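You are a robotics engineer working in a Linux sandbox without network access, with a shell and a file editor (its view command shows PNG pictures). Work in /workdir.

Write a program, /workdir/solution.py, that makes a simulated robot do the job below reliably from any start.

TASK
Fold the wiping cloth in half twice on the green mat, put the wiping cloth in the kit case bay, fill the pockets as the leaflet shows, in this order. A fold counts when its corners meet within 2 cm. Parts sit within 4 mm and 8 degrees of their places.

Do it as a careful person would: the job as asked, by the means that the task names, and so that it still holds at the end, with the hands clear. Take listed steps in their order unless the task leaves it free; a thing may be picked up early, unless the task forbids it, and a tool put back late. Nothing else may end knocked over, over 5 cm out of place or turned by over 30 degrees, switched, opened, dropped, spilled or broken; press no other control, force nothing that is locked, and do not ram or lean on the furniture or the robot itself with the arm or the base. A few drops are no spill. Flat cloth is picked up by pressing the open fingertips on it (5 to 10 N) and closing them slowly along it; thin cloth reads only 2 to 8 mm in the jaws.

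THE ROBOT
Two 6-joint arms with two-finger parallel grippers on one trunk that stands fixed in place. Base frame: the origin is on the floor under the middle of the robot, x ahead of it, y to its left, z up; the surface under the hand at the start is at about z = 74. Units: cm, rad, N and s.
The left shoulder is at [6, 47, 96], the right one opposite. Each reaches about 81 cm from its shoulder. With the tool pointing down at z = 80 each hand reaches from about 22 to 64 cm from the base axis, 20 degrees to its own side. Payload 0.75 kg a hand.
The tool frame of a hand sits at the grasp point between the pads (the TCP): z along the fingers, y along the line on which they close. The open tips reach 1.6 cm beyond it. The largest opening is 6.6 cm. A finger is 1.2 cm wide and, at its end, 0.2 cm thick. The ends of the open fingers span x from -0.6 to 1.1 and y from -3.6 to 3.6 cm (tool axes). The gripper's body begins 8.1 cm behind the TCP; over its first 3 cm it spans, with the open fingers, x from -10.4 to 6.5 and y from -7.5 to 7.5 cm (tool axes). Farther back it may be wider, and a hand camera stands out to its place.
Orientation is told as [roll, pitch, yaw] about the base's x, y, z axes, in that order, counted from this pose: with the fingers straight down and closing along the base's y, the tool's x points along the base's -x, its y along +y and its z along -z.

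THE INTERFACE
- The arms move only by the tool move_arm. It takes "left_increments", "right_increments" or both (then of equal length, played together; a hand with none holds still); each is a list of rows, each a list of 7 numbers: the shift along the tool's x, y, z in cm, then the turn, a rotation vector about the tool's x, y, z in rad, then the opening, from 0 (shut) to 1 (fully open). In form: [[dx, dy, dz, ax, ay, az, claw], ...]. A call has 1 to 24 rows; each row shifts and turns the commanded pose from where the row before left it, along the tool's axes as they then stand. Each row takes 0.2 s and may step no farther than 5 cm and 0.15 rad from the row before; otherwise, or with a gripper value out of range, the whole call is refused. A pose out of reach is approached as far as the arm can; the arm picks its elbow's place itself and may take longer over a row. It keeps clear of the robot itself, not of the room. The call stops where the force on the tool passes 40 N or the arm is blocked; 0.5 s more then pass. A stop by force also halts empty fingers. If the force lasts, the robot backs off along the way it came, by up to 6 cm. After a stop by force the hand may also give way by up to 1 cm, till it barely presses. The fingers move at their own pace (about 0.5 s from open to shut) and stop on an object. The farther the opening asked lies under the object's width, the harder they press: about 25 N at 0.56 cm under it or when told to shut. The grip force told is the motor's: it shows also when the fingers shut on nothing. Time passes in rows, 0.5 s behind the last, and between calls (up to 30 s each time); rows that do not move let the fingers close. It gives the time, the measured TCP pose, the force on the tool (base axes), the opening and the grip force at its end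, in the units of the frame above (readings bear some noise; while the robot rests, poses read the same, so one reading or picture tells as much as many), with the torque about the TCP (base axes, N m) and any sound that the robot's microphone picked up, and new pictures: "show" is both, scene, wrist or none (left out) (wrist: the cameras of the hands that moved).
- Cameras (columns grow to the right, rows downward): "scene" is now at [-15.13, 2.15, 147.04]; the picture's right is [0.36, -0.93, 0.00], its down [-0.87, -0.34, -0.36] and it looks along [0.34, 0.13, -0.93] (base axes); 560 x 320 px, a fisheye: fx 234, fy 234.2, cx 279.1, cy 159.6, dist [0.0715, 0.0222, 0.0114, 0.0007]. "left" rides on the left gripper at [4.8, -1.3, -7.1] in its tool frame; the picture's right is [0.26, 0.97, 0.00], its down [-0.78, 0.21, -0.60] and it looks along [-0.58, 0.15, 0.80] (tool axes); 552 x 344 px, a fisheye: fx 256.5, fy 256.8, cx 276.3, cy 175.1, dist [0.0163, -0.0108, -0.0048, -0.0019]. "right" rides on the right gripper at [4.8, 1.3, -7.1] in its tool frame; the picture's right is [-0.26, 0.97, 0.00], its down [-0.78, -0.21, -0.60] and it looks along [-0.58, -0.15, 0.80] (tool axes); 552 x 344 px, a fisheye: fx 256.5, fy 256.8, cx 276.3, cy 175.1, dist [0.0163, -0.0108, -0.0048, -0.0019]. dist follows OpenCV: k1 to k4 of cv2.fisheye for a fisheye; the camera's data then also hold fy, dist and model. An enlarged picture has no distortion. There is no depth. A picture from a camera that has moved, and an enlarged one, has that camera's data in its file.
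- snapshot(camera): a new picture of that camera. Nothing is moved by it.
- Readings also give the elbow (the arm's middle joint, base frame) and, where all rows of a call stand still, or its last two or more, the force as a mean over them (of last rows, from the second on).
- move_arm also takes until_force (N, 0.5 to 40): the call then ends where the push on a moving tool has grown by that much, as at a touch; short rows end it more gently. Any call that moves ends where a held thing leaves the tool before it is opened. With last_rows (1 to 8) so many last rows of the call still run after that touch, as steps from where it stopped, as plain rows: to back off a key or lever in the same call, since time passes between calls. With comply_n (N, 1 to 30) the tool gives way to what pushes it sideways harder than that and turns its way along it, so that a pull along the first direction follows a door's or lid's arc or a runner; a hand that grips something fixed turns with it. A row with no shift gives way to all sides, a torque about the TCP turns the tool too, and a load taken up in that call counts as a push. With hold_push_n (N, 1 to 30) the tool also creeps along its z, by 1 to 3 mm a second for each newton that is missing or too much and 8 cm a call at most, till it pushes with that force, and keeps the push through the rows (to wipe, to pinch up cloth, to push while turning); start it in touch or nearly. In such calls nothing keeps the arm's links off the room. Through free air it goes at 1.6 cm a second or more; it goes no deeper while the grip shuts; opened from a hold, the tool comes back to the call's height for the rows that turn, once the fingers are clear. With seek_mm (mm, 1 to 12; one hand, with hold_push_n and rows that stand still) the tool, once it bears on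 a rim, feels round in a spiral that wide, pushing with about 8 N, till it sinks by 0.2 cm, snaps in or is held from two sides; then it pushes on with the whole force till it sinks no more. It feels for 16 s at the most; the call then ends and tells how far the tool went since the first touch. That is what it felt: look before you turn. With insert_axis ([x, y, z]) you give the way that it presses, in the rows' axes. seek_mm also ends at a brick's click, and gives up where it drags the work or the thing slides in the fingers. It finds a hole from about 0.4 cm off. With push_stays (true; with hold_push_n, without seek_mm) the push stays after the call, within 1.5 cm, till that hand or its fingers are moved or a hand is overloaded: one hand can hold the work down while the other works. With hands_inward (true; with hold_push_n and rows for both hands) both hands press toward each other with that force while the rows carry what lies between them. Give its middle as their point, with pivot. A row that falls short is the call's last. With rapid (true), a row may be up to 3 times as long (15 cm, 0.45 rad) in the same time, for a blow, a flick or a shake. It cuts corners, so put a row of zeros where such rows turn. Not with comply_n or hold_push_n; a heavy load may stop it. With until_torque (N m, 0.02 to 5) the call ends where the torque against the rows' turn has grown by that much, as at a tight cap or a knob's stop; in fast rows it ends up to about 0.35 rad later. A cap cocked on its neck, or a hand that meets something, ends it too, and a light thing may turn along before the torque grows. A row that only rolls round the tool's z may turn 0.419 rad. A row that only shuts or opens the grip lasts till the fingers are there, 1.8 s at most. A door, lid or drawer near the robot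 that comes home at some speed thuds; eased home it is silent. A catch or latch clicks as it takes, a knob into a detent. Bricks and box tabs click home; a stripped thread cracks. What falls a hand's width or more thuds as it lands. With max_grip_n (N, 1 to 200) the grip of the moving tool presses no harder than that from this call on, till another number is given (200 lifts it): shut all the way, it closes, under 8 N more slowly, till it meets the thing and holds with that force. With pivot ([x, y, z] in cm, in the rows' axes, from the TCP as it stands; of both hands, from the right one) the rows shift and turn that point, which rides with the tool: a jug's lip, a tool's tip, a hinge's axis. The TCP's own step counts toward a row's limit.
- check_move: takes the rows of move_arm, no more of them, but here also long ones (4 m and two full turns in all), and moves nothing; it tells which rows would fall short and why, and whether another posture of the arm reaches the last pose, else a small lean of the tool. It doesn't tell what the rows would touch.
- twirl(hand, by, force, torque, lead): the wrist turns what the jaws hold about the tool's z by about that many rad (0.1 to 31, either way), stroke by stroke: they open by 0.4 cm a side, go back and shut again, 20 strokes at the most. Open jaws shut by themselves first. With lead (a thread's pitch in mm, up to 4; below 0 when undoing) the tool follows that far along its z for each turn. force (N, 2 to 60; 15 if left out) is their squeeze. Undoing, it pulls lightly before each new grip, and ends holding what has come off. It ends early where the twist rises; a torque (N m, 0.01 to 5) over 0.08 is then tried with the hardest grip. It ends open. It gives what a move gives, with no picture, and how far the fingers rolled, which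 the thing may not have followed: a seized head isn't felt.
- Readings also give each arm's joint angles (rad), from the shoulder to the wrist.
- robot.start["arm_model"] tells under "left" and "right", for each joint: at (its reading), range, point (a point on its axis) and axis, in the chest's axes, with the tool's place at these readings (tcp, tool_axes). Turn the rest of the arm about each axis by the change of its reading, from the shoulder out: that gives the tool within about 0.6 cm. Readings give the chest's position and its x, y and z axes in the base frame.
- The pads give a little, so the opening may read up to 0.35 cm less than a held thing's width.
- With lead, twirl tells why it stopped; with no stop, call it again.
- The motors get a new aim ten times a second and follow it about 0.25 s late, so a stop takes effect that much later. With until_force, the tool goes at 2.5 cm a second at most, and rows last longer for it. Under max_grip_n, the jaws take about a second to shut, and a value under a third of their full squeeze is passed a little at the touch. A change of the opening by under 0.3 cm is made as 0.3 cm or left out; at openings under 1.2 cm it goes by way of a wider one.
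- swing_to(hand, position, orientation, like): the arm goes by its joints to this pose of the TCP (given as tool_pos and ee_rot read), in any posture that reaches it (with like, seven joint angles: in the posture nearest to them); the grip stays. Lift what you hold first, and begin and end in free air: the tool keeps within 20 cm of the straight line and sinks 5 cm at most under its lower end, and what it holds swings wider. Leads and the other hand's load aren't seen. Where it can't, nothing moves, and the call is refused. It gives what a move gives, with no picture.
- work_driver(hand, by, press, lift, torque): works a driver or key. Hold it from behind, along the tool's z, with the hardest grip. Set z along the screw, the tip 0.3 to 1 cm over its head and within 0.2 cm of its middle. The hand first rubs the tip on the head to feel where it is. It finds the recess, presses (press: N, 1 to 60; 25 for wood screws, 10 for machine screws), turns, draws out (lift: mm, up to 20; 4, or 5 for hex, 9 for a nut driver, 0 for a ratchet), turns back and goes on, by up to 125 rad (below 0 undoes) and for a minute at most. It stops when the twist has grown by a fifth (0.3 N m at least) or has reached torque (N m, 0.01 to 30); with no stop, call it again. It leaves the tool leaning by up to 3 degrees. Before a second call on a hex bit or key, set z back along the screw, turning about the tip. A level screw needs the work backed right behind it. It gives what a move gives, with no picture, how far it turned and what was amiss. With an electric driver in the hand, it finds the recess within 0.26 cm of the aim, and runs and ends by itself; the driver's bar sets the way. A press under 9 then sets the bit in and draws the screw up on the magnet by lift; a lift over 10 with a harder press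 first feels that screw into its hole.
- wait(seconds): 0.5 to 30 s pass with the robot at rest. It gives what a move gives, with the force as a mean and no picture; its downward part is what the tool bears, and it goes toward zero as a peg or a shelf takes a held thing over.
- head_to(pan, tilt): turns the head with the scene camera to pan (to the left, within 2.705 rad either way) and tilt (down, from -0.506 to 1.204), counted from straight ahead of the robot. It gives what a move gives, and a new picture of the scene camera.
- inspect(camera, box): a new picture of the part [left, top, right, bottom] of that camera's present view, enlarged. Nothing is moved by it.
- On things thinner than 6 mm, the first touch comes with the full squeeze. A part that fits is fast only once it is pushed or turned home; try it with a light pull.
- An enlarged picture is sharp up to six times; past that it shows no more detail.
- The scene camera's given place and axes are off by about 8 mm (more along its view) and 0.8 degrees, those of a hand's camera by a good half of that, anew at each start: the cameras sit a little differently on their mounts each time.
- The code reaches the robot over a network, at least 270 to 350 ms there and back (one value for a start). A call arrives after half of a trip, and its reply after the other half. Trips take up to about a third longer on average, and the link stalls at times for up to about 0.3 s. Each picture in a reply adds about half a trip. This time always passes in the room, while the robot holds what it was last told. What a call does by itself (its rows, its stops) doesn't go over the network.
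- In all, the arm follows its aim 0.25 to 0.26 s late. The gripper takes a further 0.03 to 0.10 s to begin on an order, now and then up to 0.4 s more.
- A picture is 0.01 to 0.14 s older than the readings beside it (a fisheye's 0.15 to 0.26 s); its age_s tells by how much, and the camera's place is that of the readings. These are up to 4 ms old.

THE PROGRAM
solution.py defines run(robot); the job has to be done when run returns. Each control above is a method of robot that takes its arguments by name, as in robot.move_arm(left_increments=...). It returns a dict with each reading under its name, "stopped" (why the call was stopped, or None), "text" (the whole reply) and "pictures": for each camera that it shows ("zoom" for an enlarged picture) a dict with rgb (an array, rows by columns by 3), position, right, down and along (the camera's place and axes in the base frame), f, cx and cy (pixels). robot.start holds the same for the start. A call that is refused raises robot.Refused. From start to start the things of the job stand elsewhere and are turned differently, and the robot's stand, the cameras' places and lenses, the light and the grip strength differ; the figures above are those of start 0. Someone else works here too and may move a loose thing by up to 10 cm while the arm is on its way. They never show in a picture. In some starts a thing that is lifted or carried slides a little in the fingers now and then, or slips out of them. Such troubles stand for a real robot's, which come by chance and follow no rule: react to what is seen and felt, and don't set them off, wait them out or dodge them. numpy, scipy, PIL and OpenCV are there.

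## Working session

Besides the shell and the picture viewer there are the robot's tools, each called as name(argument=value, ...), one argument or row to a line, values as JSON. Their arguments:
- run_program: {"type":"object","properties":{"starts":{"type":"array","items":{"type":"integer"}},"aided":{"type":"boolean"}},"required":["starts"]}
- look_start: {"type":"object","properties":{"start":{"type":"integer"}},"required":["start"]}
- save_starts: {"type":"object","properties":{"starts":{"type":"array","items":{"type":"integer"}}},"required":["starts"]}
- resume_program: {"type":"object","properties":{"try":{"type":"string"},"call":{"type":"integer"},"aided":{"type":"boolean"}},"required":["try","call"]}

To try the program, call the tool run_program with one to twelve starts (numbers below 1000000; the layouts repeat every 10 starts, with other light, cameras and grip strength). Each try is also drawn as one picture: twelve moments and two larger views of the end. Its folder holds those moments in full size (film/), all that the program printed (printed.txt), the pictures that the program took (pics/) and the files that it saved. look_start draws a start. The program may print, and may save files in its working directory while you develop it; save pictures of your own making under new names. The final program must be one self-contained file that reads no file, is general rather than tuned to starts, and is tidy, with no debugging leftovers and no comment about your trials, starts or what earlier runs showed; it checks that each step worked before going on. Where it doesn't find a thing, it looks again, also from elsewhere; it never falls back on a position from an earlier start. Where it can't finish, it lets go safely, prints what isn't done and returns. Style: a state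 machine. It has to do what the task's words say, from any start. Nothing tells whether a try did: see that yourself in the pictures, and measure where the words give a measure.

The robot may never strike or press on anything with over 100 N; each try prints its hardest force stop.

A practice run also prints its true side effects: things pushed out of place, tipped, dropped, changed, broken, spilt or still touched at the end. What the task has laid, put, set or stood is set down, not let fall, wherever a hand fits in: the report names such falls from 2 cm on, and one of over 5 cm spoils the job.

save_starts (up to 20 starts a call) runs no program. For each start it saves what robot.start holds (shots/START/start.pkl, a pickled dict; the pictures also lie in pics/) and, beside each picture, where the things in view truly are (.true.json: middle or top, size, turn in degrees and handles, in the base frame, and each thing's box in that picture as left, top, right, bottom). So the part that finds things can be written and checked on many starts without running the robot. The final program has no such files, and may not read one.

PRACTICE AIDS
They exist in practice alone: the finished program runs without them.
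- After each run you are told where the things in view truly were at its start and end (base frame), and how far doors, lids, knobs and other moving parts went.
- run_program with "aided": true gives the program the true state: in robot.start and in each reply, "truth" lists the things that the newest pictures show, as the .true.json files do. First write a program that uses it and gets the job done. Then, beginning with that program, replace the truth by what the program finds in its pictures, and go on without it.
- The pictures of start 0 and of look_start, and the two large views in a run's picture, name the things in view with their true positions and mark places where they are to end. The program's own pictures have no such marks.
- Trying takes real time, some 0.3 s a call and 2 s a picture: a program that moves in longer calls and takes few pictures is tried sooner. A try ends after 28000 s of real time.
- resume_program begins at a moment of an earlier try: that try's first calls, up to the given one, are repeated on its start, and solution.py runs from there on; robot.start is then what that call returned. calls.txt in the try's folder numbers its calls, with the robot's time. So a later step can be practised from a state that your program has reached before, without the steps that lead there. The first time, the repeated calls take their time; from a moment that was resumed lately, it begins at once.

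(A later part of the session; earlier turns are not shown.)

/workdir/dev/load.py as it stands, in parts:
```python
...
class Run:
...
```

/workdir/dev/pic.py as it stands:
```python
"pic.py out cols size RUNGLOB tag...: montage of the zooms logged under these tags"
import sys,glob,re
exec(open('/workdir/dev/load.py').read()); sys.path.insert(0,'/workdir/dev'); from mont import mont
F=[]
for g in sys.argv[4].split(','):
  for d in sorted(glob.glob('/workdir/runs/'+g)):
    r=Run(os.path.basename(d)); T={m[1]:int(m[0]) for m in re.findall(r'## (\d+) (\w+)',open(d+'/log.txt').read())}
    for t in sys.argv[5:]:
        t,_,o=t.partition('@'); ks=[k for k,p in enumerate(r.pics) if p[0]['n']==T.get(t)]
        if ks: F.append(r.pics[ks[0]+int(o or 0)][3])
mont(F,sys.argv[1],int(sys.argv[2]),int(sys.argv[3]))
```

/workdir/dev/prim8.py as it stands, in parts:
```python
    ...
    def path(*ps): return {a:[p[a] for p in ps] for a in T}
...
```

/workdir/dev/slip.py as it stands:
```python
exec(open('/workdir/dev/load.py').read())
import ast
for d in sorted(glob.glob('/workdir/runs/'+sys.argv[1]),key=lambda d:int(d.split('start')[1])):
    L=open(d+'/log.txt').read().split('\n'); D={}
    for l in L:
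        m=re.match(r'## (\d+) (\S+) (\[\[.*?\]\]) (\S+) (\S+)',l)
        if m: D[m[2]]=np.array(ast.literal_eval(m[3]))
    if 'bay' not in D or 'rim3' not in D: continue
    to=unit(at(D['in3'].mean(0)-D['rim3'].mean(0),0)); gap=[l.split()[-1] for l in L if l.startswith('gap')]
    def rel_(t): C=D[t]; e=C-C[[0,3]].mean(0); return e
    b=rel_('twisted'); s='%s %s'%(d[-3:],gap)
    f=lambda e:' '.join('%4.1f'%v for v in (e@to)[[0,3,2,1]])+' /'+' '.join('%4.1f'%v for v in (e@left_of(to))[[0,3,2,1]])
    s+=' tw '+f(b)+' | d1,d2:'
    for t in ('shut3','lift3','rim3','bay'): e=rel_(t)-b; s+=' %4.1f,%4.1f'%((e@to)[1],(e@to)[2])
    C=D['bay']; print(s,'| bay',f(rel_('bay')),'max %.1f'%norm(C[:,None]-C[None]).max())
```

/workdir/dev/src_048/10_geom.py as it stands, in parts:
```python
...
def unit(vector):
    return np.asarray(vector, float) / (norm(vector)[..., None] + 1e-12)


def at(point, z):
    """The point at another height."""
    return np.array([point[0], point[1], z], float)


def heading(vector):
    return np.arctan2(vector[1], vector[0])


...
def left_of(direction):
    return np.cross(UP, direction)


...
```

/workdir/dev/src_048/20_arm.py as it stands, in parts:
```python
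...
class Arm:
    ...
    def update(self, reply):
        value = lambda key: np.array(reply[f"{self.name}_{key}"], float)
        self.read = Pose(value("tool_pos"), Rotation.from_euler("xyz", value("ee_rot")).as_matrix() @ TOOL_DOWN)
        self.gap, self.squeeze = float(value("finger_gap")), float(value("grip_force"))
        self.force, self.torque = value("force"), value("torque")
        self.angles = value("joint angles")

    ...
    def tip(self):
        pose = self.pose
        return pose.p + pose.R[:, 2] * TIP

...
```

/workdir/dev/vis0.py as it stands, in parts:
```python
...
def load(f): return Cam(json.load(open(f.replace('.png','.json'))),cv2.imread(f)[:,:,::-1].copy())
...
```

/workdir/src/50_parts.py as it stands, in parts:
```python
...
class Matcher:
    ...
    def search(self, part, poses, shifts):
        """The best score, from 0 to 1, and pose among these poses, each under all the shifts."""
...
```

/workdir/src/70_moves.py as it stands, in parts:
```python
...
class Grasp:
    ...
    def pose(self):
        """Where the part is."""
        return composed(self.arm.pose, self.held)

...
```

```bash
cd /workdir; cat > dev/f1a.py <<'E'
exec(open('/workdir/dev/load.py').read())
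import ast
for g in sys.argv[1].split(','):
  for d in sorted(glob.glob('/workdir/runs/'+g),key=lambda d:d[-1]):
    L=open(d+'/log.txt').read().split('\n'); D={}
    for i,l in enumerate(L):
        m=re.match(r'## (\d+) (\S+) (\[\[.*?\]\]) (\S+) (\S+)',l)
        if m and m[2] not in D: D[m[2]]=(int(m[1]),np.array(ast.literal_eval(m[3])))
    if 'lift1' not in D or 'fold1' not in D: continue
    S=D['start'][1]; a=unit(at(S[[2,3]].mean(0)-S[[0,1]].mean(0),0)); M=(D['lift1'][1]-S)@a; C=D['fold1'][1]
    r=Run(os.path.basename(d)); E=[e for e in r.log[:D['lift1'][0]] if e['name']=='move_arm']
    s=''
    for e in E[-3:-1]:
        for x in r.rig.arms: x.update(e['r'])
        s+=' | '+' '.join('%s z%.1f tilt %4.1f T %5.2f g%.2f'%(x.name[0],x.tip[2]-74,np.degrees(np.arcsin(x.pose.R[2,1])*np.sign(x.pose.R[:,1]@a)),x.torque@left_of(a),x.gap) for x in r.rig.arms)
    print(d[-12:],'yaw %5.2f'%heading(a),'asym L %4.1f R %4.1f'%(M[0]+M[3],M[1]+M[2]),'miss %4.1f %4.1f'%((C[3]-C[0])[0],(C[2]-C[1])[0]),s)
E
python3 dev/f1a.py '046*,047*'
```

```text
/046_start70 yaw  0.06 asym L -3.3 R -3.6 miss  0.1  0.4  | l z0.4 tilt  0.7 T  0.22 g4.40 r z0.5 tilt -0.5 T -0.03 g4.37 | l z0.4 tilt  0.8 T  0.08 g0.28 r z0.5 tilt -0.5 T  0.01 g0.25
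046_start110 yaw  0.06 asym L -2.9 R -3.1 miss  0.1  0.3  | l z0.3 tilt -0.2 T -0.18 g4.37 r z0.4 tilt -0.2 T  0.06 g4.40 | l z0.3 tilt -0.2 T  0.02 g0.44 r z0.4 tilt -0.0 T -0.06 g0.52
046_start101 yaw  0.06 asym L -2.6 R -2.5 miss  0.1  0.4  | l z0.3 tilt -0.4 T -0.11 g4.38 r z0.3 tilt -0.1 T  0.26 g4.42 | l z0.3 tilt -0.2 T -0.05 g0.22 r z0.3 tilt -0.5 T  0.07 g0.35
/046_start81 yaw  0.06 asym L -2.3 R -2.5 miss  0.4  0.4  | l z0.2 tilt  0.6 T  0.16 g4.42 r z0.4 tilt  0.3 T  0.15 g4.42 | l z0.2 tilt  0.6 T  0.04 g0.23 r z0.4 tilt  0.4 T  0.00 g0.21
/046_start92 yaw  0.10 asym L -2.5 R -3.5 miss  0.3  0.1  | l z0.3 tilt  0.0 T  0.02 g4.40 r z0.3 tilt -0.0 T  0.11 g4.41 | l z0.3 tilt  0.1 T  0.00 g0.32 r z0.4 tilt  0.2 T -0.15 g0.30
/046_start23 yaw -0.08 asym L -2.3 R -3.7 miss  0.3  0.3  | l z0.4 tilt  0.1 T -0.09 g4.40 r z0.6 tilt  0.0 T  0.17 g4.40 | l z0.4 tilt -0.0 T -0.11 g0.24 r z0.6 tilt  0.3 T  0.02 g0.38
s/046_start4 yaw  0.13 asym L -2.3 R -2.0 miss  0.4  1.8  | l z0.2 tilt  0.2 T  0.20 g4.41 r z0.2 tilt  0.0 T  0.10 g4.41 | l z0.2 tilt  0.3 T -0.05 g0.32 r z0.2 tilt  0.0 T  0.09 g0.40
/046_start15 yaw -0.00 asym L -3.2 R -3.1 miss  0.4  0.4  | l z0.3 tilt  0.3 T  0.04 g4.42 r z0.3 tilt  0.2 T  0.13 g4.42 | l z0.3 tilt  0.3 T -0.05 g0.22 r z0.3 tilt  0.3 T -0.02 g0.42
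/046_start36 yaw  0.10 asym L -2.7 R -3.0 miss  0.3  0.8  | l z0.3 tilt  0.1 T -0.11 g4.40 r z0.5 tilt -0.0 T -0.04 g4.40 | l z0.3 tilt  0.1 T  0.10 g0.42 r z0.5 tilt  0.1 T -0.00 g0.33
/046_start47 yaw  0.06 asym L -3.2 R -3.6 miss  0.2  0.2  | l z0.2 tilt -0.1 T -0.05 g4.41 r z0.3 tilt  0.1 T  0.10 g4.41 | l z0.2 tilt  0.0 T -0.00 g0.23 r z0.3 tilt  0.1 T -0.06 g0.35
/046_start58 yaw  0.06 asym L -2.6 R -4.0 miss  0.0  0.4  | l z0.4 tilt  0.3 T -0.03 g4.40 r z0.3 tilt  0.3 T  0.09 g4.40 | l z0.4 tilt  0.3 T -0.01 g0.33 r z0.4 tilt  0.0 T  0.08 g0.24
/046_start69 yaw -0.14 asym L -2.3 R -2.4 miss  0.1  0.4  | l z0.6 tilt  0.0 T  0.09 g4.39 r z0.5 tilt -0.2 T -0.04 g4.39 | l z0.6 tilt  0.1 T  0.02 g0.25 r z0.5 tilt  0.2 T  0.10 g0.22
047_start220 yaw  0.06 asym L -2.5 R -2.6 miss  0.2  0.6  | l z0.3 tilt  0.6 T  0.20 g4.42 r z0.6 tilt -0.1 T -0.01 g4.39 | l z0.3 tilt  0.6 T -0.03 g0.31 r z0.5 tilt -0.3 T  0.09 g0.44
047_start130 yaw  0.06 asym L -2.5 R -2.7 miss  0.2  0.7  | l z0.3 tilt -0.5 T -0.03 g4.37 r z0.5 tilt  0.2 T  0.16 g4.40 | l z0.3 tilt -0.4 T -0.04 g0.28 r z0.5 tilt  0.6 T  0.07 g0.44
047_start231 yaw  0.06 asym L -2.5 R -3.0 miss  0.3  0.2  | l z0.3 tilt -0.1 T  0.00 g4.39 r z0.6 tilt  0.5 T  0.08 g4.42 | l z0.3 tilt  0.6 T -0.06 g0.30 r z0.6 tilt  0.6 T -0.04 g0.28
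047_start142 yaw  0.10 asym L -1.9 R -3.0 miss  0.2  0.6  | l z0.3 tilt -0.1 T  0.08 g4.39 r z0.2 tilt -0.0 T  0.20 g4.42 | l z0.3 tilt  0.3 T  0.01 g0.24 r z0.2 tilt  0.3 T  0.06 g0.48
047_start153 yaw -0.08 asym L -2.2 R -3.2 miss  0.2  0.4  | l z0.4 tilt -0.4 T -0.12 g4.38 r z0.6 tilt -0.1 T  0.11 g4.40 | l z0.4 tilt -0.1 T -0.07 g0.30 r z0.6 tilt  0.1 T  0.11 g0.35
047_start164 yaw  0.13 asym L -1.3 R -1.6 miss  0.3  1.3  | l z0.3 tilt  0.0 T  0.14 g4.40 r z0.2 tilt  0.5 T  0.38 g4.43 | l z0.3 tilt  0.2 T -0.05 g0.46 r z0.2 tilt  0.6 T  0.09 g0.49
047_start125 yaw -0.00 asym L -2.4 R -3.7 miss  0.4  0.7  | l z0.3 tilt  0.1 T  0.11 g4.41 r z0.6 tilt  0.5 T  0.10 g4.41 | l z0.3 tilt  0.0 T -0.04 g0.23 r z0.6 tilt  0.6 T -0.01 g0.20
047_start175 yaw -0.00 asym L -2.6 R -3.6 miss  0.3  0.4  | l z0.4 tilt  0.3 T  0.20 g4.42 r z0.2 tilt  0.2 T  0.31 g4.42 | l z0.4 tilt  0.7 T -0.07 g0.31 r z0.2 tilt  0.6 T -0.06 g0.36
047_start186 yaw  0.10 asym L -2.0 R -2.4 miss  0.3  2.1  | l z0.2 tilt -0.1 T -0.14 g4.38 r z-0.2 tilt -0.1 T  0.02 g4.39 | l z0.2 tilt -0.3 T -0.03 g0.28 r z-0.2 tilt  0.0 T -0.05 g0.42
047_start197 yaw  0.06 asym L -2.2 R -3.1 miss -0.1  0.5  | l z0.3 tilt  0.1 T  0.05 g4.41 r z0.3 tilt  0.0 T  0.00 g4.41 | l z0.3 tilt  0.1 T -0.03 g0.29 r z0.3 tilt  0.2 T  0.04 g0.44
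047_start208 yaw  0.06 asym L -2.3 R -2.9 miss  0.1  0.4  | l z0.4 tilt  0.0 T  0.04 g4.38 r z0.4 tilt  0.0 T  0.13 g4.41 | l z0.4 tilt  0.1 T  0.01 g0.28 r z0.4 tilt -0.1 T -0.09 g0.32
047_start219 yaw -0.14 asym L -2.5 R -2.9 miss  0.2  0.2  | l z0.5 tilt  0.3 T  0.18 g4.40 r z0.5 tilt  0.0 T  0.09 g4.40 | l z0.5 tilt  0.2 T  0.10 g0.28 r z0.6 tilt  0.3 T -0.02 g0.28
```

```bash
cd /workdir; grep -h -E '^## [0-9]+ (start|lift1|laid1|fold1)' runs/047_start186/log.txt runs/047_start208/log.txt | cut -c1-130; python3 dev/pic.py view/a.png 4 380 '047_start186,047_start164,047_start208,047_start175' lift1 fold1
```

```text
## 27 start [[24.7, 23.4, 74.1], [28.5, -8.7, 74.1], [60.6, -5.5, 74.1], [56.8, 26.6, 74.1]] 1.0 74.3 pairs [32.3 32.3 32.3 32.3] 
## 35 lift1 [[27.9, 24.2, 74.1], [31.6, -8.0, 74.1], [55.1, -6.3, 74.1], [51.6, 25.8, 74.1]] 0.78 80.5 pairs [23.8 23.6 32.4 32.3]
## 40 laid1 [[49.1, 23.2, 74.1], [46.9, -9.1, 74.1], [48.9, -9.4, 74.1], [49.4, 22.8, 74.2]] 0.5 76.8 pairs [ 0.5  2.  32.4 32.2] 
## 46 fold1 [[48.9, 23.1, 74.1], [47.4, -9.3, 74.1], [49.5, -9.6, 74.1], [49.2, 22.7, 74.2]] 0.54 75.9 pairs [ 0.5  2.1 32.4 32.3]
## 27 start [[30.6, 15.3, 74.1], [33.2, -16.9, 74.1], [65.5, -14.9, 74.1], [62.9, 17.3, 74.1]] 1.0 74.3 pairs [32.4 32.4 32.3 32.3
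## 35 lift1 [[32.8, 16.1, 74.1], [34.8, -16.3, 74.1], [61.0, -15.0, 74.1], [58.4, 17.2, 74.1]] 0.84 79.3 pairs [25.6 26.2 32.5 32.
## 40 laid1 [[49.1, 19.1, 74.1], [48.7, -13.3, 74.1], [49.1, -13.9, 74.2], [49.2, 18.4, 74.3]] 0.52 77.3 pairs [ 0.7  0.7 32.4 32.
## 46 fold1 [[49.1, 19.1, 74.1], [48.7, -13.3, 74.1], [49.1, -13.9, 74.2], [49.2, 18.4, 74.3]] 0.54 75.6 pairs [ 0.7  0.7 32.4 32.
```

View /workdir/view/a.png

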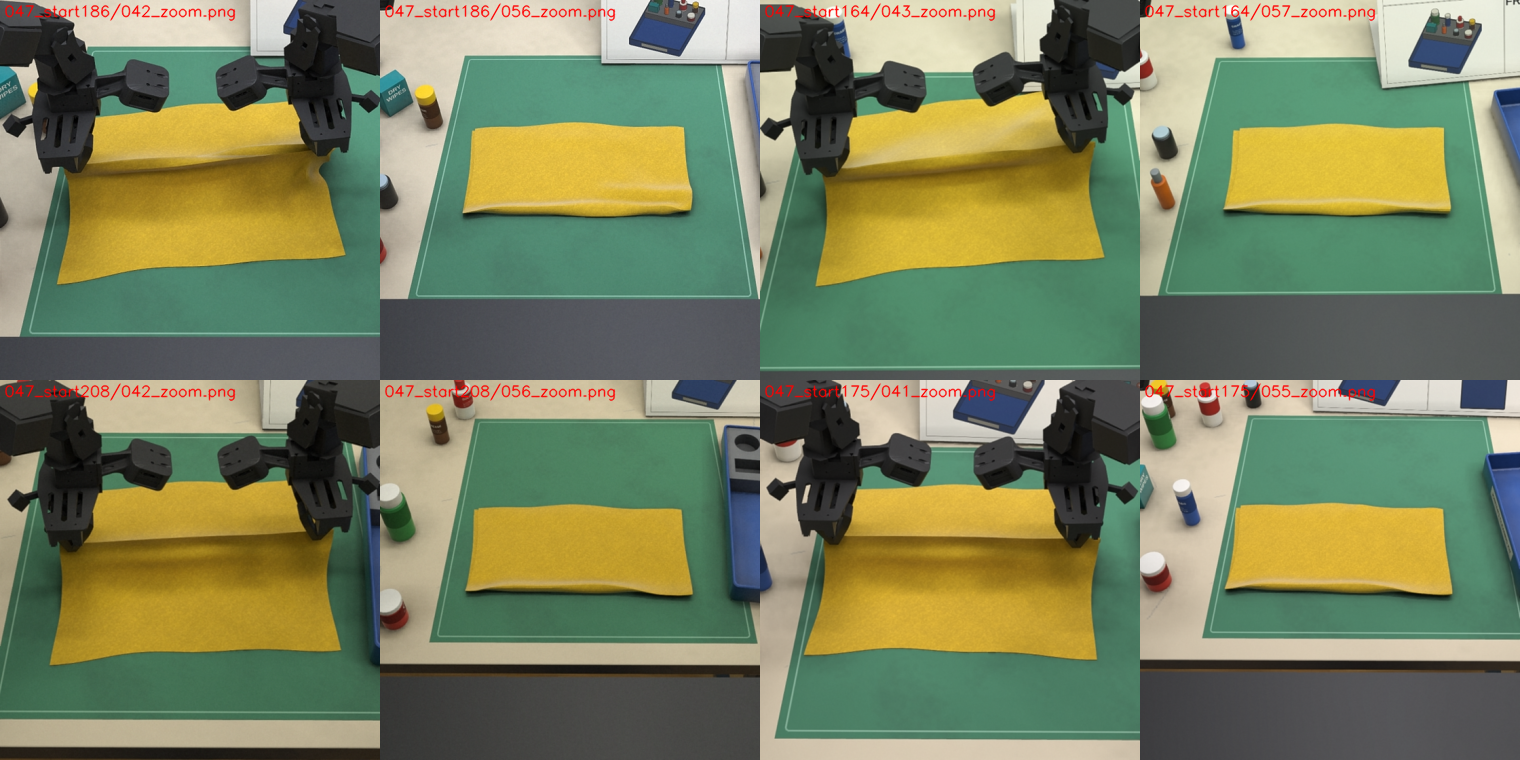

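```bash
cd /workdir; cat > dev/f1b.py <<'E'
exec(open('/workdir/dev/load.py').read())
import ast
for g in sys.argv[1].split(','):
  for d in sorted(glob.glob('/workdir/runs/'+g),key=lambda d:d[-1]):
    L=open(d+'/log.txt').read().split('\n'); D={}
    for i,l in enumerate(L):
        m=re.match(r'## (\d+) (\S+) (\[\[.*?\]\]) (\S+) (\S+)',l)
        if m and m[2] not in D: D[m[2]]=(int(m[1]),np.array(ast.literal_eval(m[3])),L[i+1])
    S=D['start'][1]; a=unit(at(S[[2,3]].mean(0)-S[[0,1]].mean(0),0)); M=(D['lift1'][1]-S)@a; C=D['fold1'][1]
    r=Run(os.path.basename(d)); E=[e for e in r.log[:D['lift1'][0]] if e['name']=='move_arm']
    c=at(np.array([float(x) for x in re.search(r'\[(.*?)\]',D['start'][2])[1].split()]),0)
    s=''
    for x in r.rig.arms:
        s+=' | '+x.name[0]
        for e in E[-6:]: x.update(e['r']); s+=' %4.1f'%((x.tip-c)@a)
        s+=' z%.1f'%(x.tip[2]-74)
    print(d[-12:],'seen-true %4.1f'%((c-S.mean(0))@a),'hand L %4.1f R %4.1f'%((M[0]+M[3]-(C[3]-C[0])[0])/2,(M[1]+M[2]-(C[2]-C[1])[0])/2),'miss %4.1f %4.1f'%((C[3]-C[0])[0],(C[2]-C[1])[0]),s)
E
python3 dev/f1b.py '047*'
```

```text
047_start220 seen-true  0.2 hand L -1.4 R -1.6 miss  0.2  0.6  | l -0.3 -0.3 -0.1 -0.0 -0.1 -1.6 z4.7 | r -0.1  0.0 -0.0  0.3  0.2 -1.2 z4.0
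047_start130 seen-true  0.2 hand L -1.3 R -1.7 miss  0.2  0.7  | l -0.2 -0.5 -0.7 -0.5 -0.4 -1.5 z4.5 | r -0.3 -0.1  0.2  0.3  0.4 -1.2 z3.5
047_start231 seen-true  0.3 hand L -1.4 R -1.6 miss  0.3  0.2  | l -0.8 -0.8 -0.7 -0.4 -0.0 -1.8 z4.3 | r -0.1  0.1  0.3  0.5  0.6 -1.2 z4.1
047_start142 seen-true  0.2 hand L -1.1 R -1.8 miss  0.2  0.6  | l -0.9 -0.8 -0.7 -0.4 -0.1 -1.6 z4.3 | r  0.2  0.2  0.1  0.3  0.6 -1.1 z4.1
047_start153 seen-true -0.4 hand L -1.2 R -1.8 miss  0.2  0.4  | l -0.1 -0.1 -0.2  0.0  0.2 -1.2 z5.2 | r -0.7 -0.6 -0.3 -0.2 -0.1 -1.4 z4.4
047_start164 seen-true  0.5 hand L -0.8 R -1.5 miss  0.3  1.3  | l -0.5 -0.6 -0.3 -0.3 -0.2 -1.4 z4.7 | r -0.3 -0.4 -0.2 -0.0 -0.0 -1.5 z3.9
047_start125 seen-true  0.6 hand L -1.4 R -2.2 miss  0.4  0.7  | l -0.3 -0.2 -0.1  0.1  0.0 -1.4 z4.3 | r -0.6 -0.3 -0.2  0.0  0.1 -1.5 z4.1
047_start175 seen-true  0.7 hand L -1.5 R -2.0 miss  0.3  0.4  | l -0.7 -0.5 -0.4 -0.2 -0.0 -1.6 z4.3 | r -0.5 -0.4 -0.4 -0.2 -0.0 -1.7 z3.9
047_start186 seen-true -0.2 hand L -1.1 R -2.2 miss  0.3  2.1  | l -0.2 -0.2 -0.3 -0.2 -0.2 -1.3 z5.2 | r -0.3  0.1 -0.1  0.0  0.0 -1.4 z4.2
047_start197 seen-true  0.1 hand L -1.1 R -1.8 miss -0.1  0.5  | l -0.7 -0.6 -0.6 -0.3 -0.3 -1.5 z5.0 | r  0.1  0.5  0.2  0.4  0.4 -1.1 z4.3
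047_start208 seen-true  0.8 hand L -1.2 R -1.6 miss  0.1  0.4  | l -0.8 -0.5 -0.6 -0.5 -0.4 -1.8 z4.2 | r  0.0  0.5  0.2  0.3  0.3 -1.2 z3.9
047_start219 seen-true  0.7 hand L -1.3 R -1.5 miss  0.2  0.2  | l -0.3 -0.2 -0.2  0.1  0.1 -1.5 z4.5 | r -0.2 -0.2  0.1  0.2  0.4 -1.0 z4.7
```

```bash
cd /workdir; python3 dev/slip.py '047*' | cut -c1-14,62-200; python3 dev/pic.py view/a.png 6 260 '047_start130,047_start208,047_start219' under3 shut3 lift3 rim3 half3 in3
```

```text
125 ['0.52'] t,d2:  0.0, 0.0  0.0,-0.0 -0.2,-0.3  0.4,-0.3 | bay -0.4  0.4  0.6  1.8 /-0.3  0.3  0.3 -0.5 max 2.3
130 ['0.31'] t,d2:  0.0, 0.0  0.2, 0.1  0.6, 0.4  0.8, 0.1 | bay -0.4  0.4  1.0  2.5 /-0.2  0.2  1.0  0.3 max 3.0
142 ['0.48'] t,d2: -0.1, 0.0  0.3, 0.0  0.3,-0.2  0.4,-0.3 | bay -0.4  0.4  0.5  2.1 /-0.1  0.1  0.6  0.4 max 2.7
153 ['0.7'] twd2: -0.1,-0.1  0.3,-0.1  0.6,-0.1  1.2, 0.1 | bay -0.1  0.1 -0.5  0.9 / 0.1 -0.1 -0.5 -0.9 max 1.6
164 ['0.81'] t,d2:  0.0, 0.0  0.3, 0.1  0.5,-0.3  1.1,-0.0 | bay -0.5  0.5  0.7  2.4 /-0.2  0.2  1.9  1.4 max 3.3
175 ['0.48'] t,d2:  0.0, 0.0  0.2,-0.1  0.1,-0.3  0.5,-0.1 | bay -0.4  0.4 -0.0  1.5 /-0.3  0.3  0.2 -0.0 max 2.0
186 ['0.6'] twd2: -0.0,-0.1 -0.1,-0.1 -0.2, 0.3 -0.2, 0.0 | bay -0.1  0.1  1.2  1.0 /-0.0  0.1  2.9  1.1 max 3.3
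197 ['0.82'] t,d2:  0.0, 0.0 -0.0,-0.1 -1.3,-1.1 -0.1,-0.5 | bay -0.2  0.2 -2.1 -0.8 / 0.1 -0.1 -0.8 -1.7 max 2.4
208 ['0.77'] t,d2:  0.0, 0.0  0.7, 0.0  1.0,-0.1  1.4, 0.1 | bay  0.0  0.0 -0.2  1.9 / 0.0  0.0 -0.1  0.2 max 2.1
219 ['0.62'] t,d2:  0.1, 0.1  0.6, 0.0  0.6, 0.0  1.3, 0.2 | bay -0.2  0.2  0.1  1.9 /-0.1  0.1 -0.7 -1.5 max 2.7
220 ['0.48'] t,d2: -0.1,-0.1  0.1,-0.0 -0.0,-0.1  0.4,-0.2 | bay -0.4  0.4  0.5  2.2 /-0.1  0.1  0.1 -0.3 max 2.7
231 ['0.43'] t,d2:  0.3, 0.0  0.2, 0.0  0.1,-0.1 -0.1,-0.5 | bay -0.5  0.5 -1.7 -0.2 /-0.1  0.1  0.8  0.6 max 2.3
```

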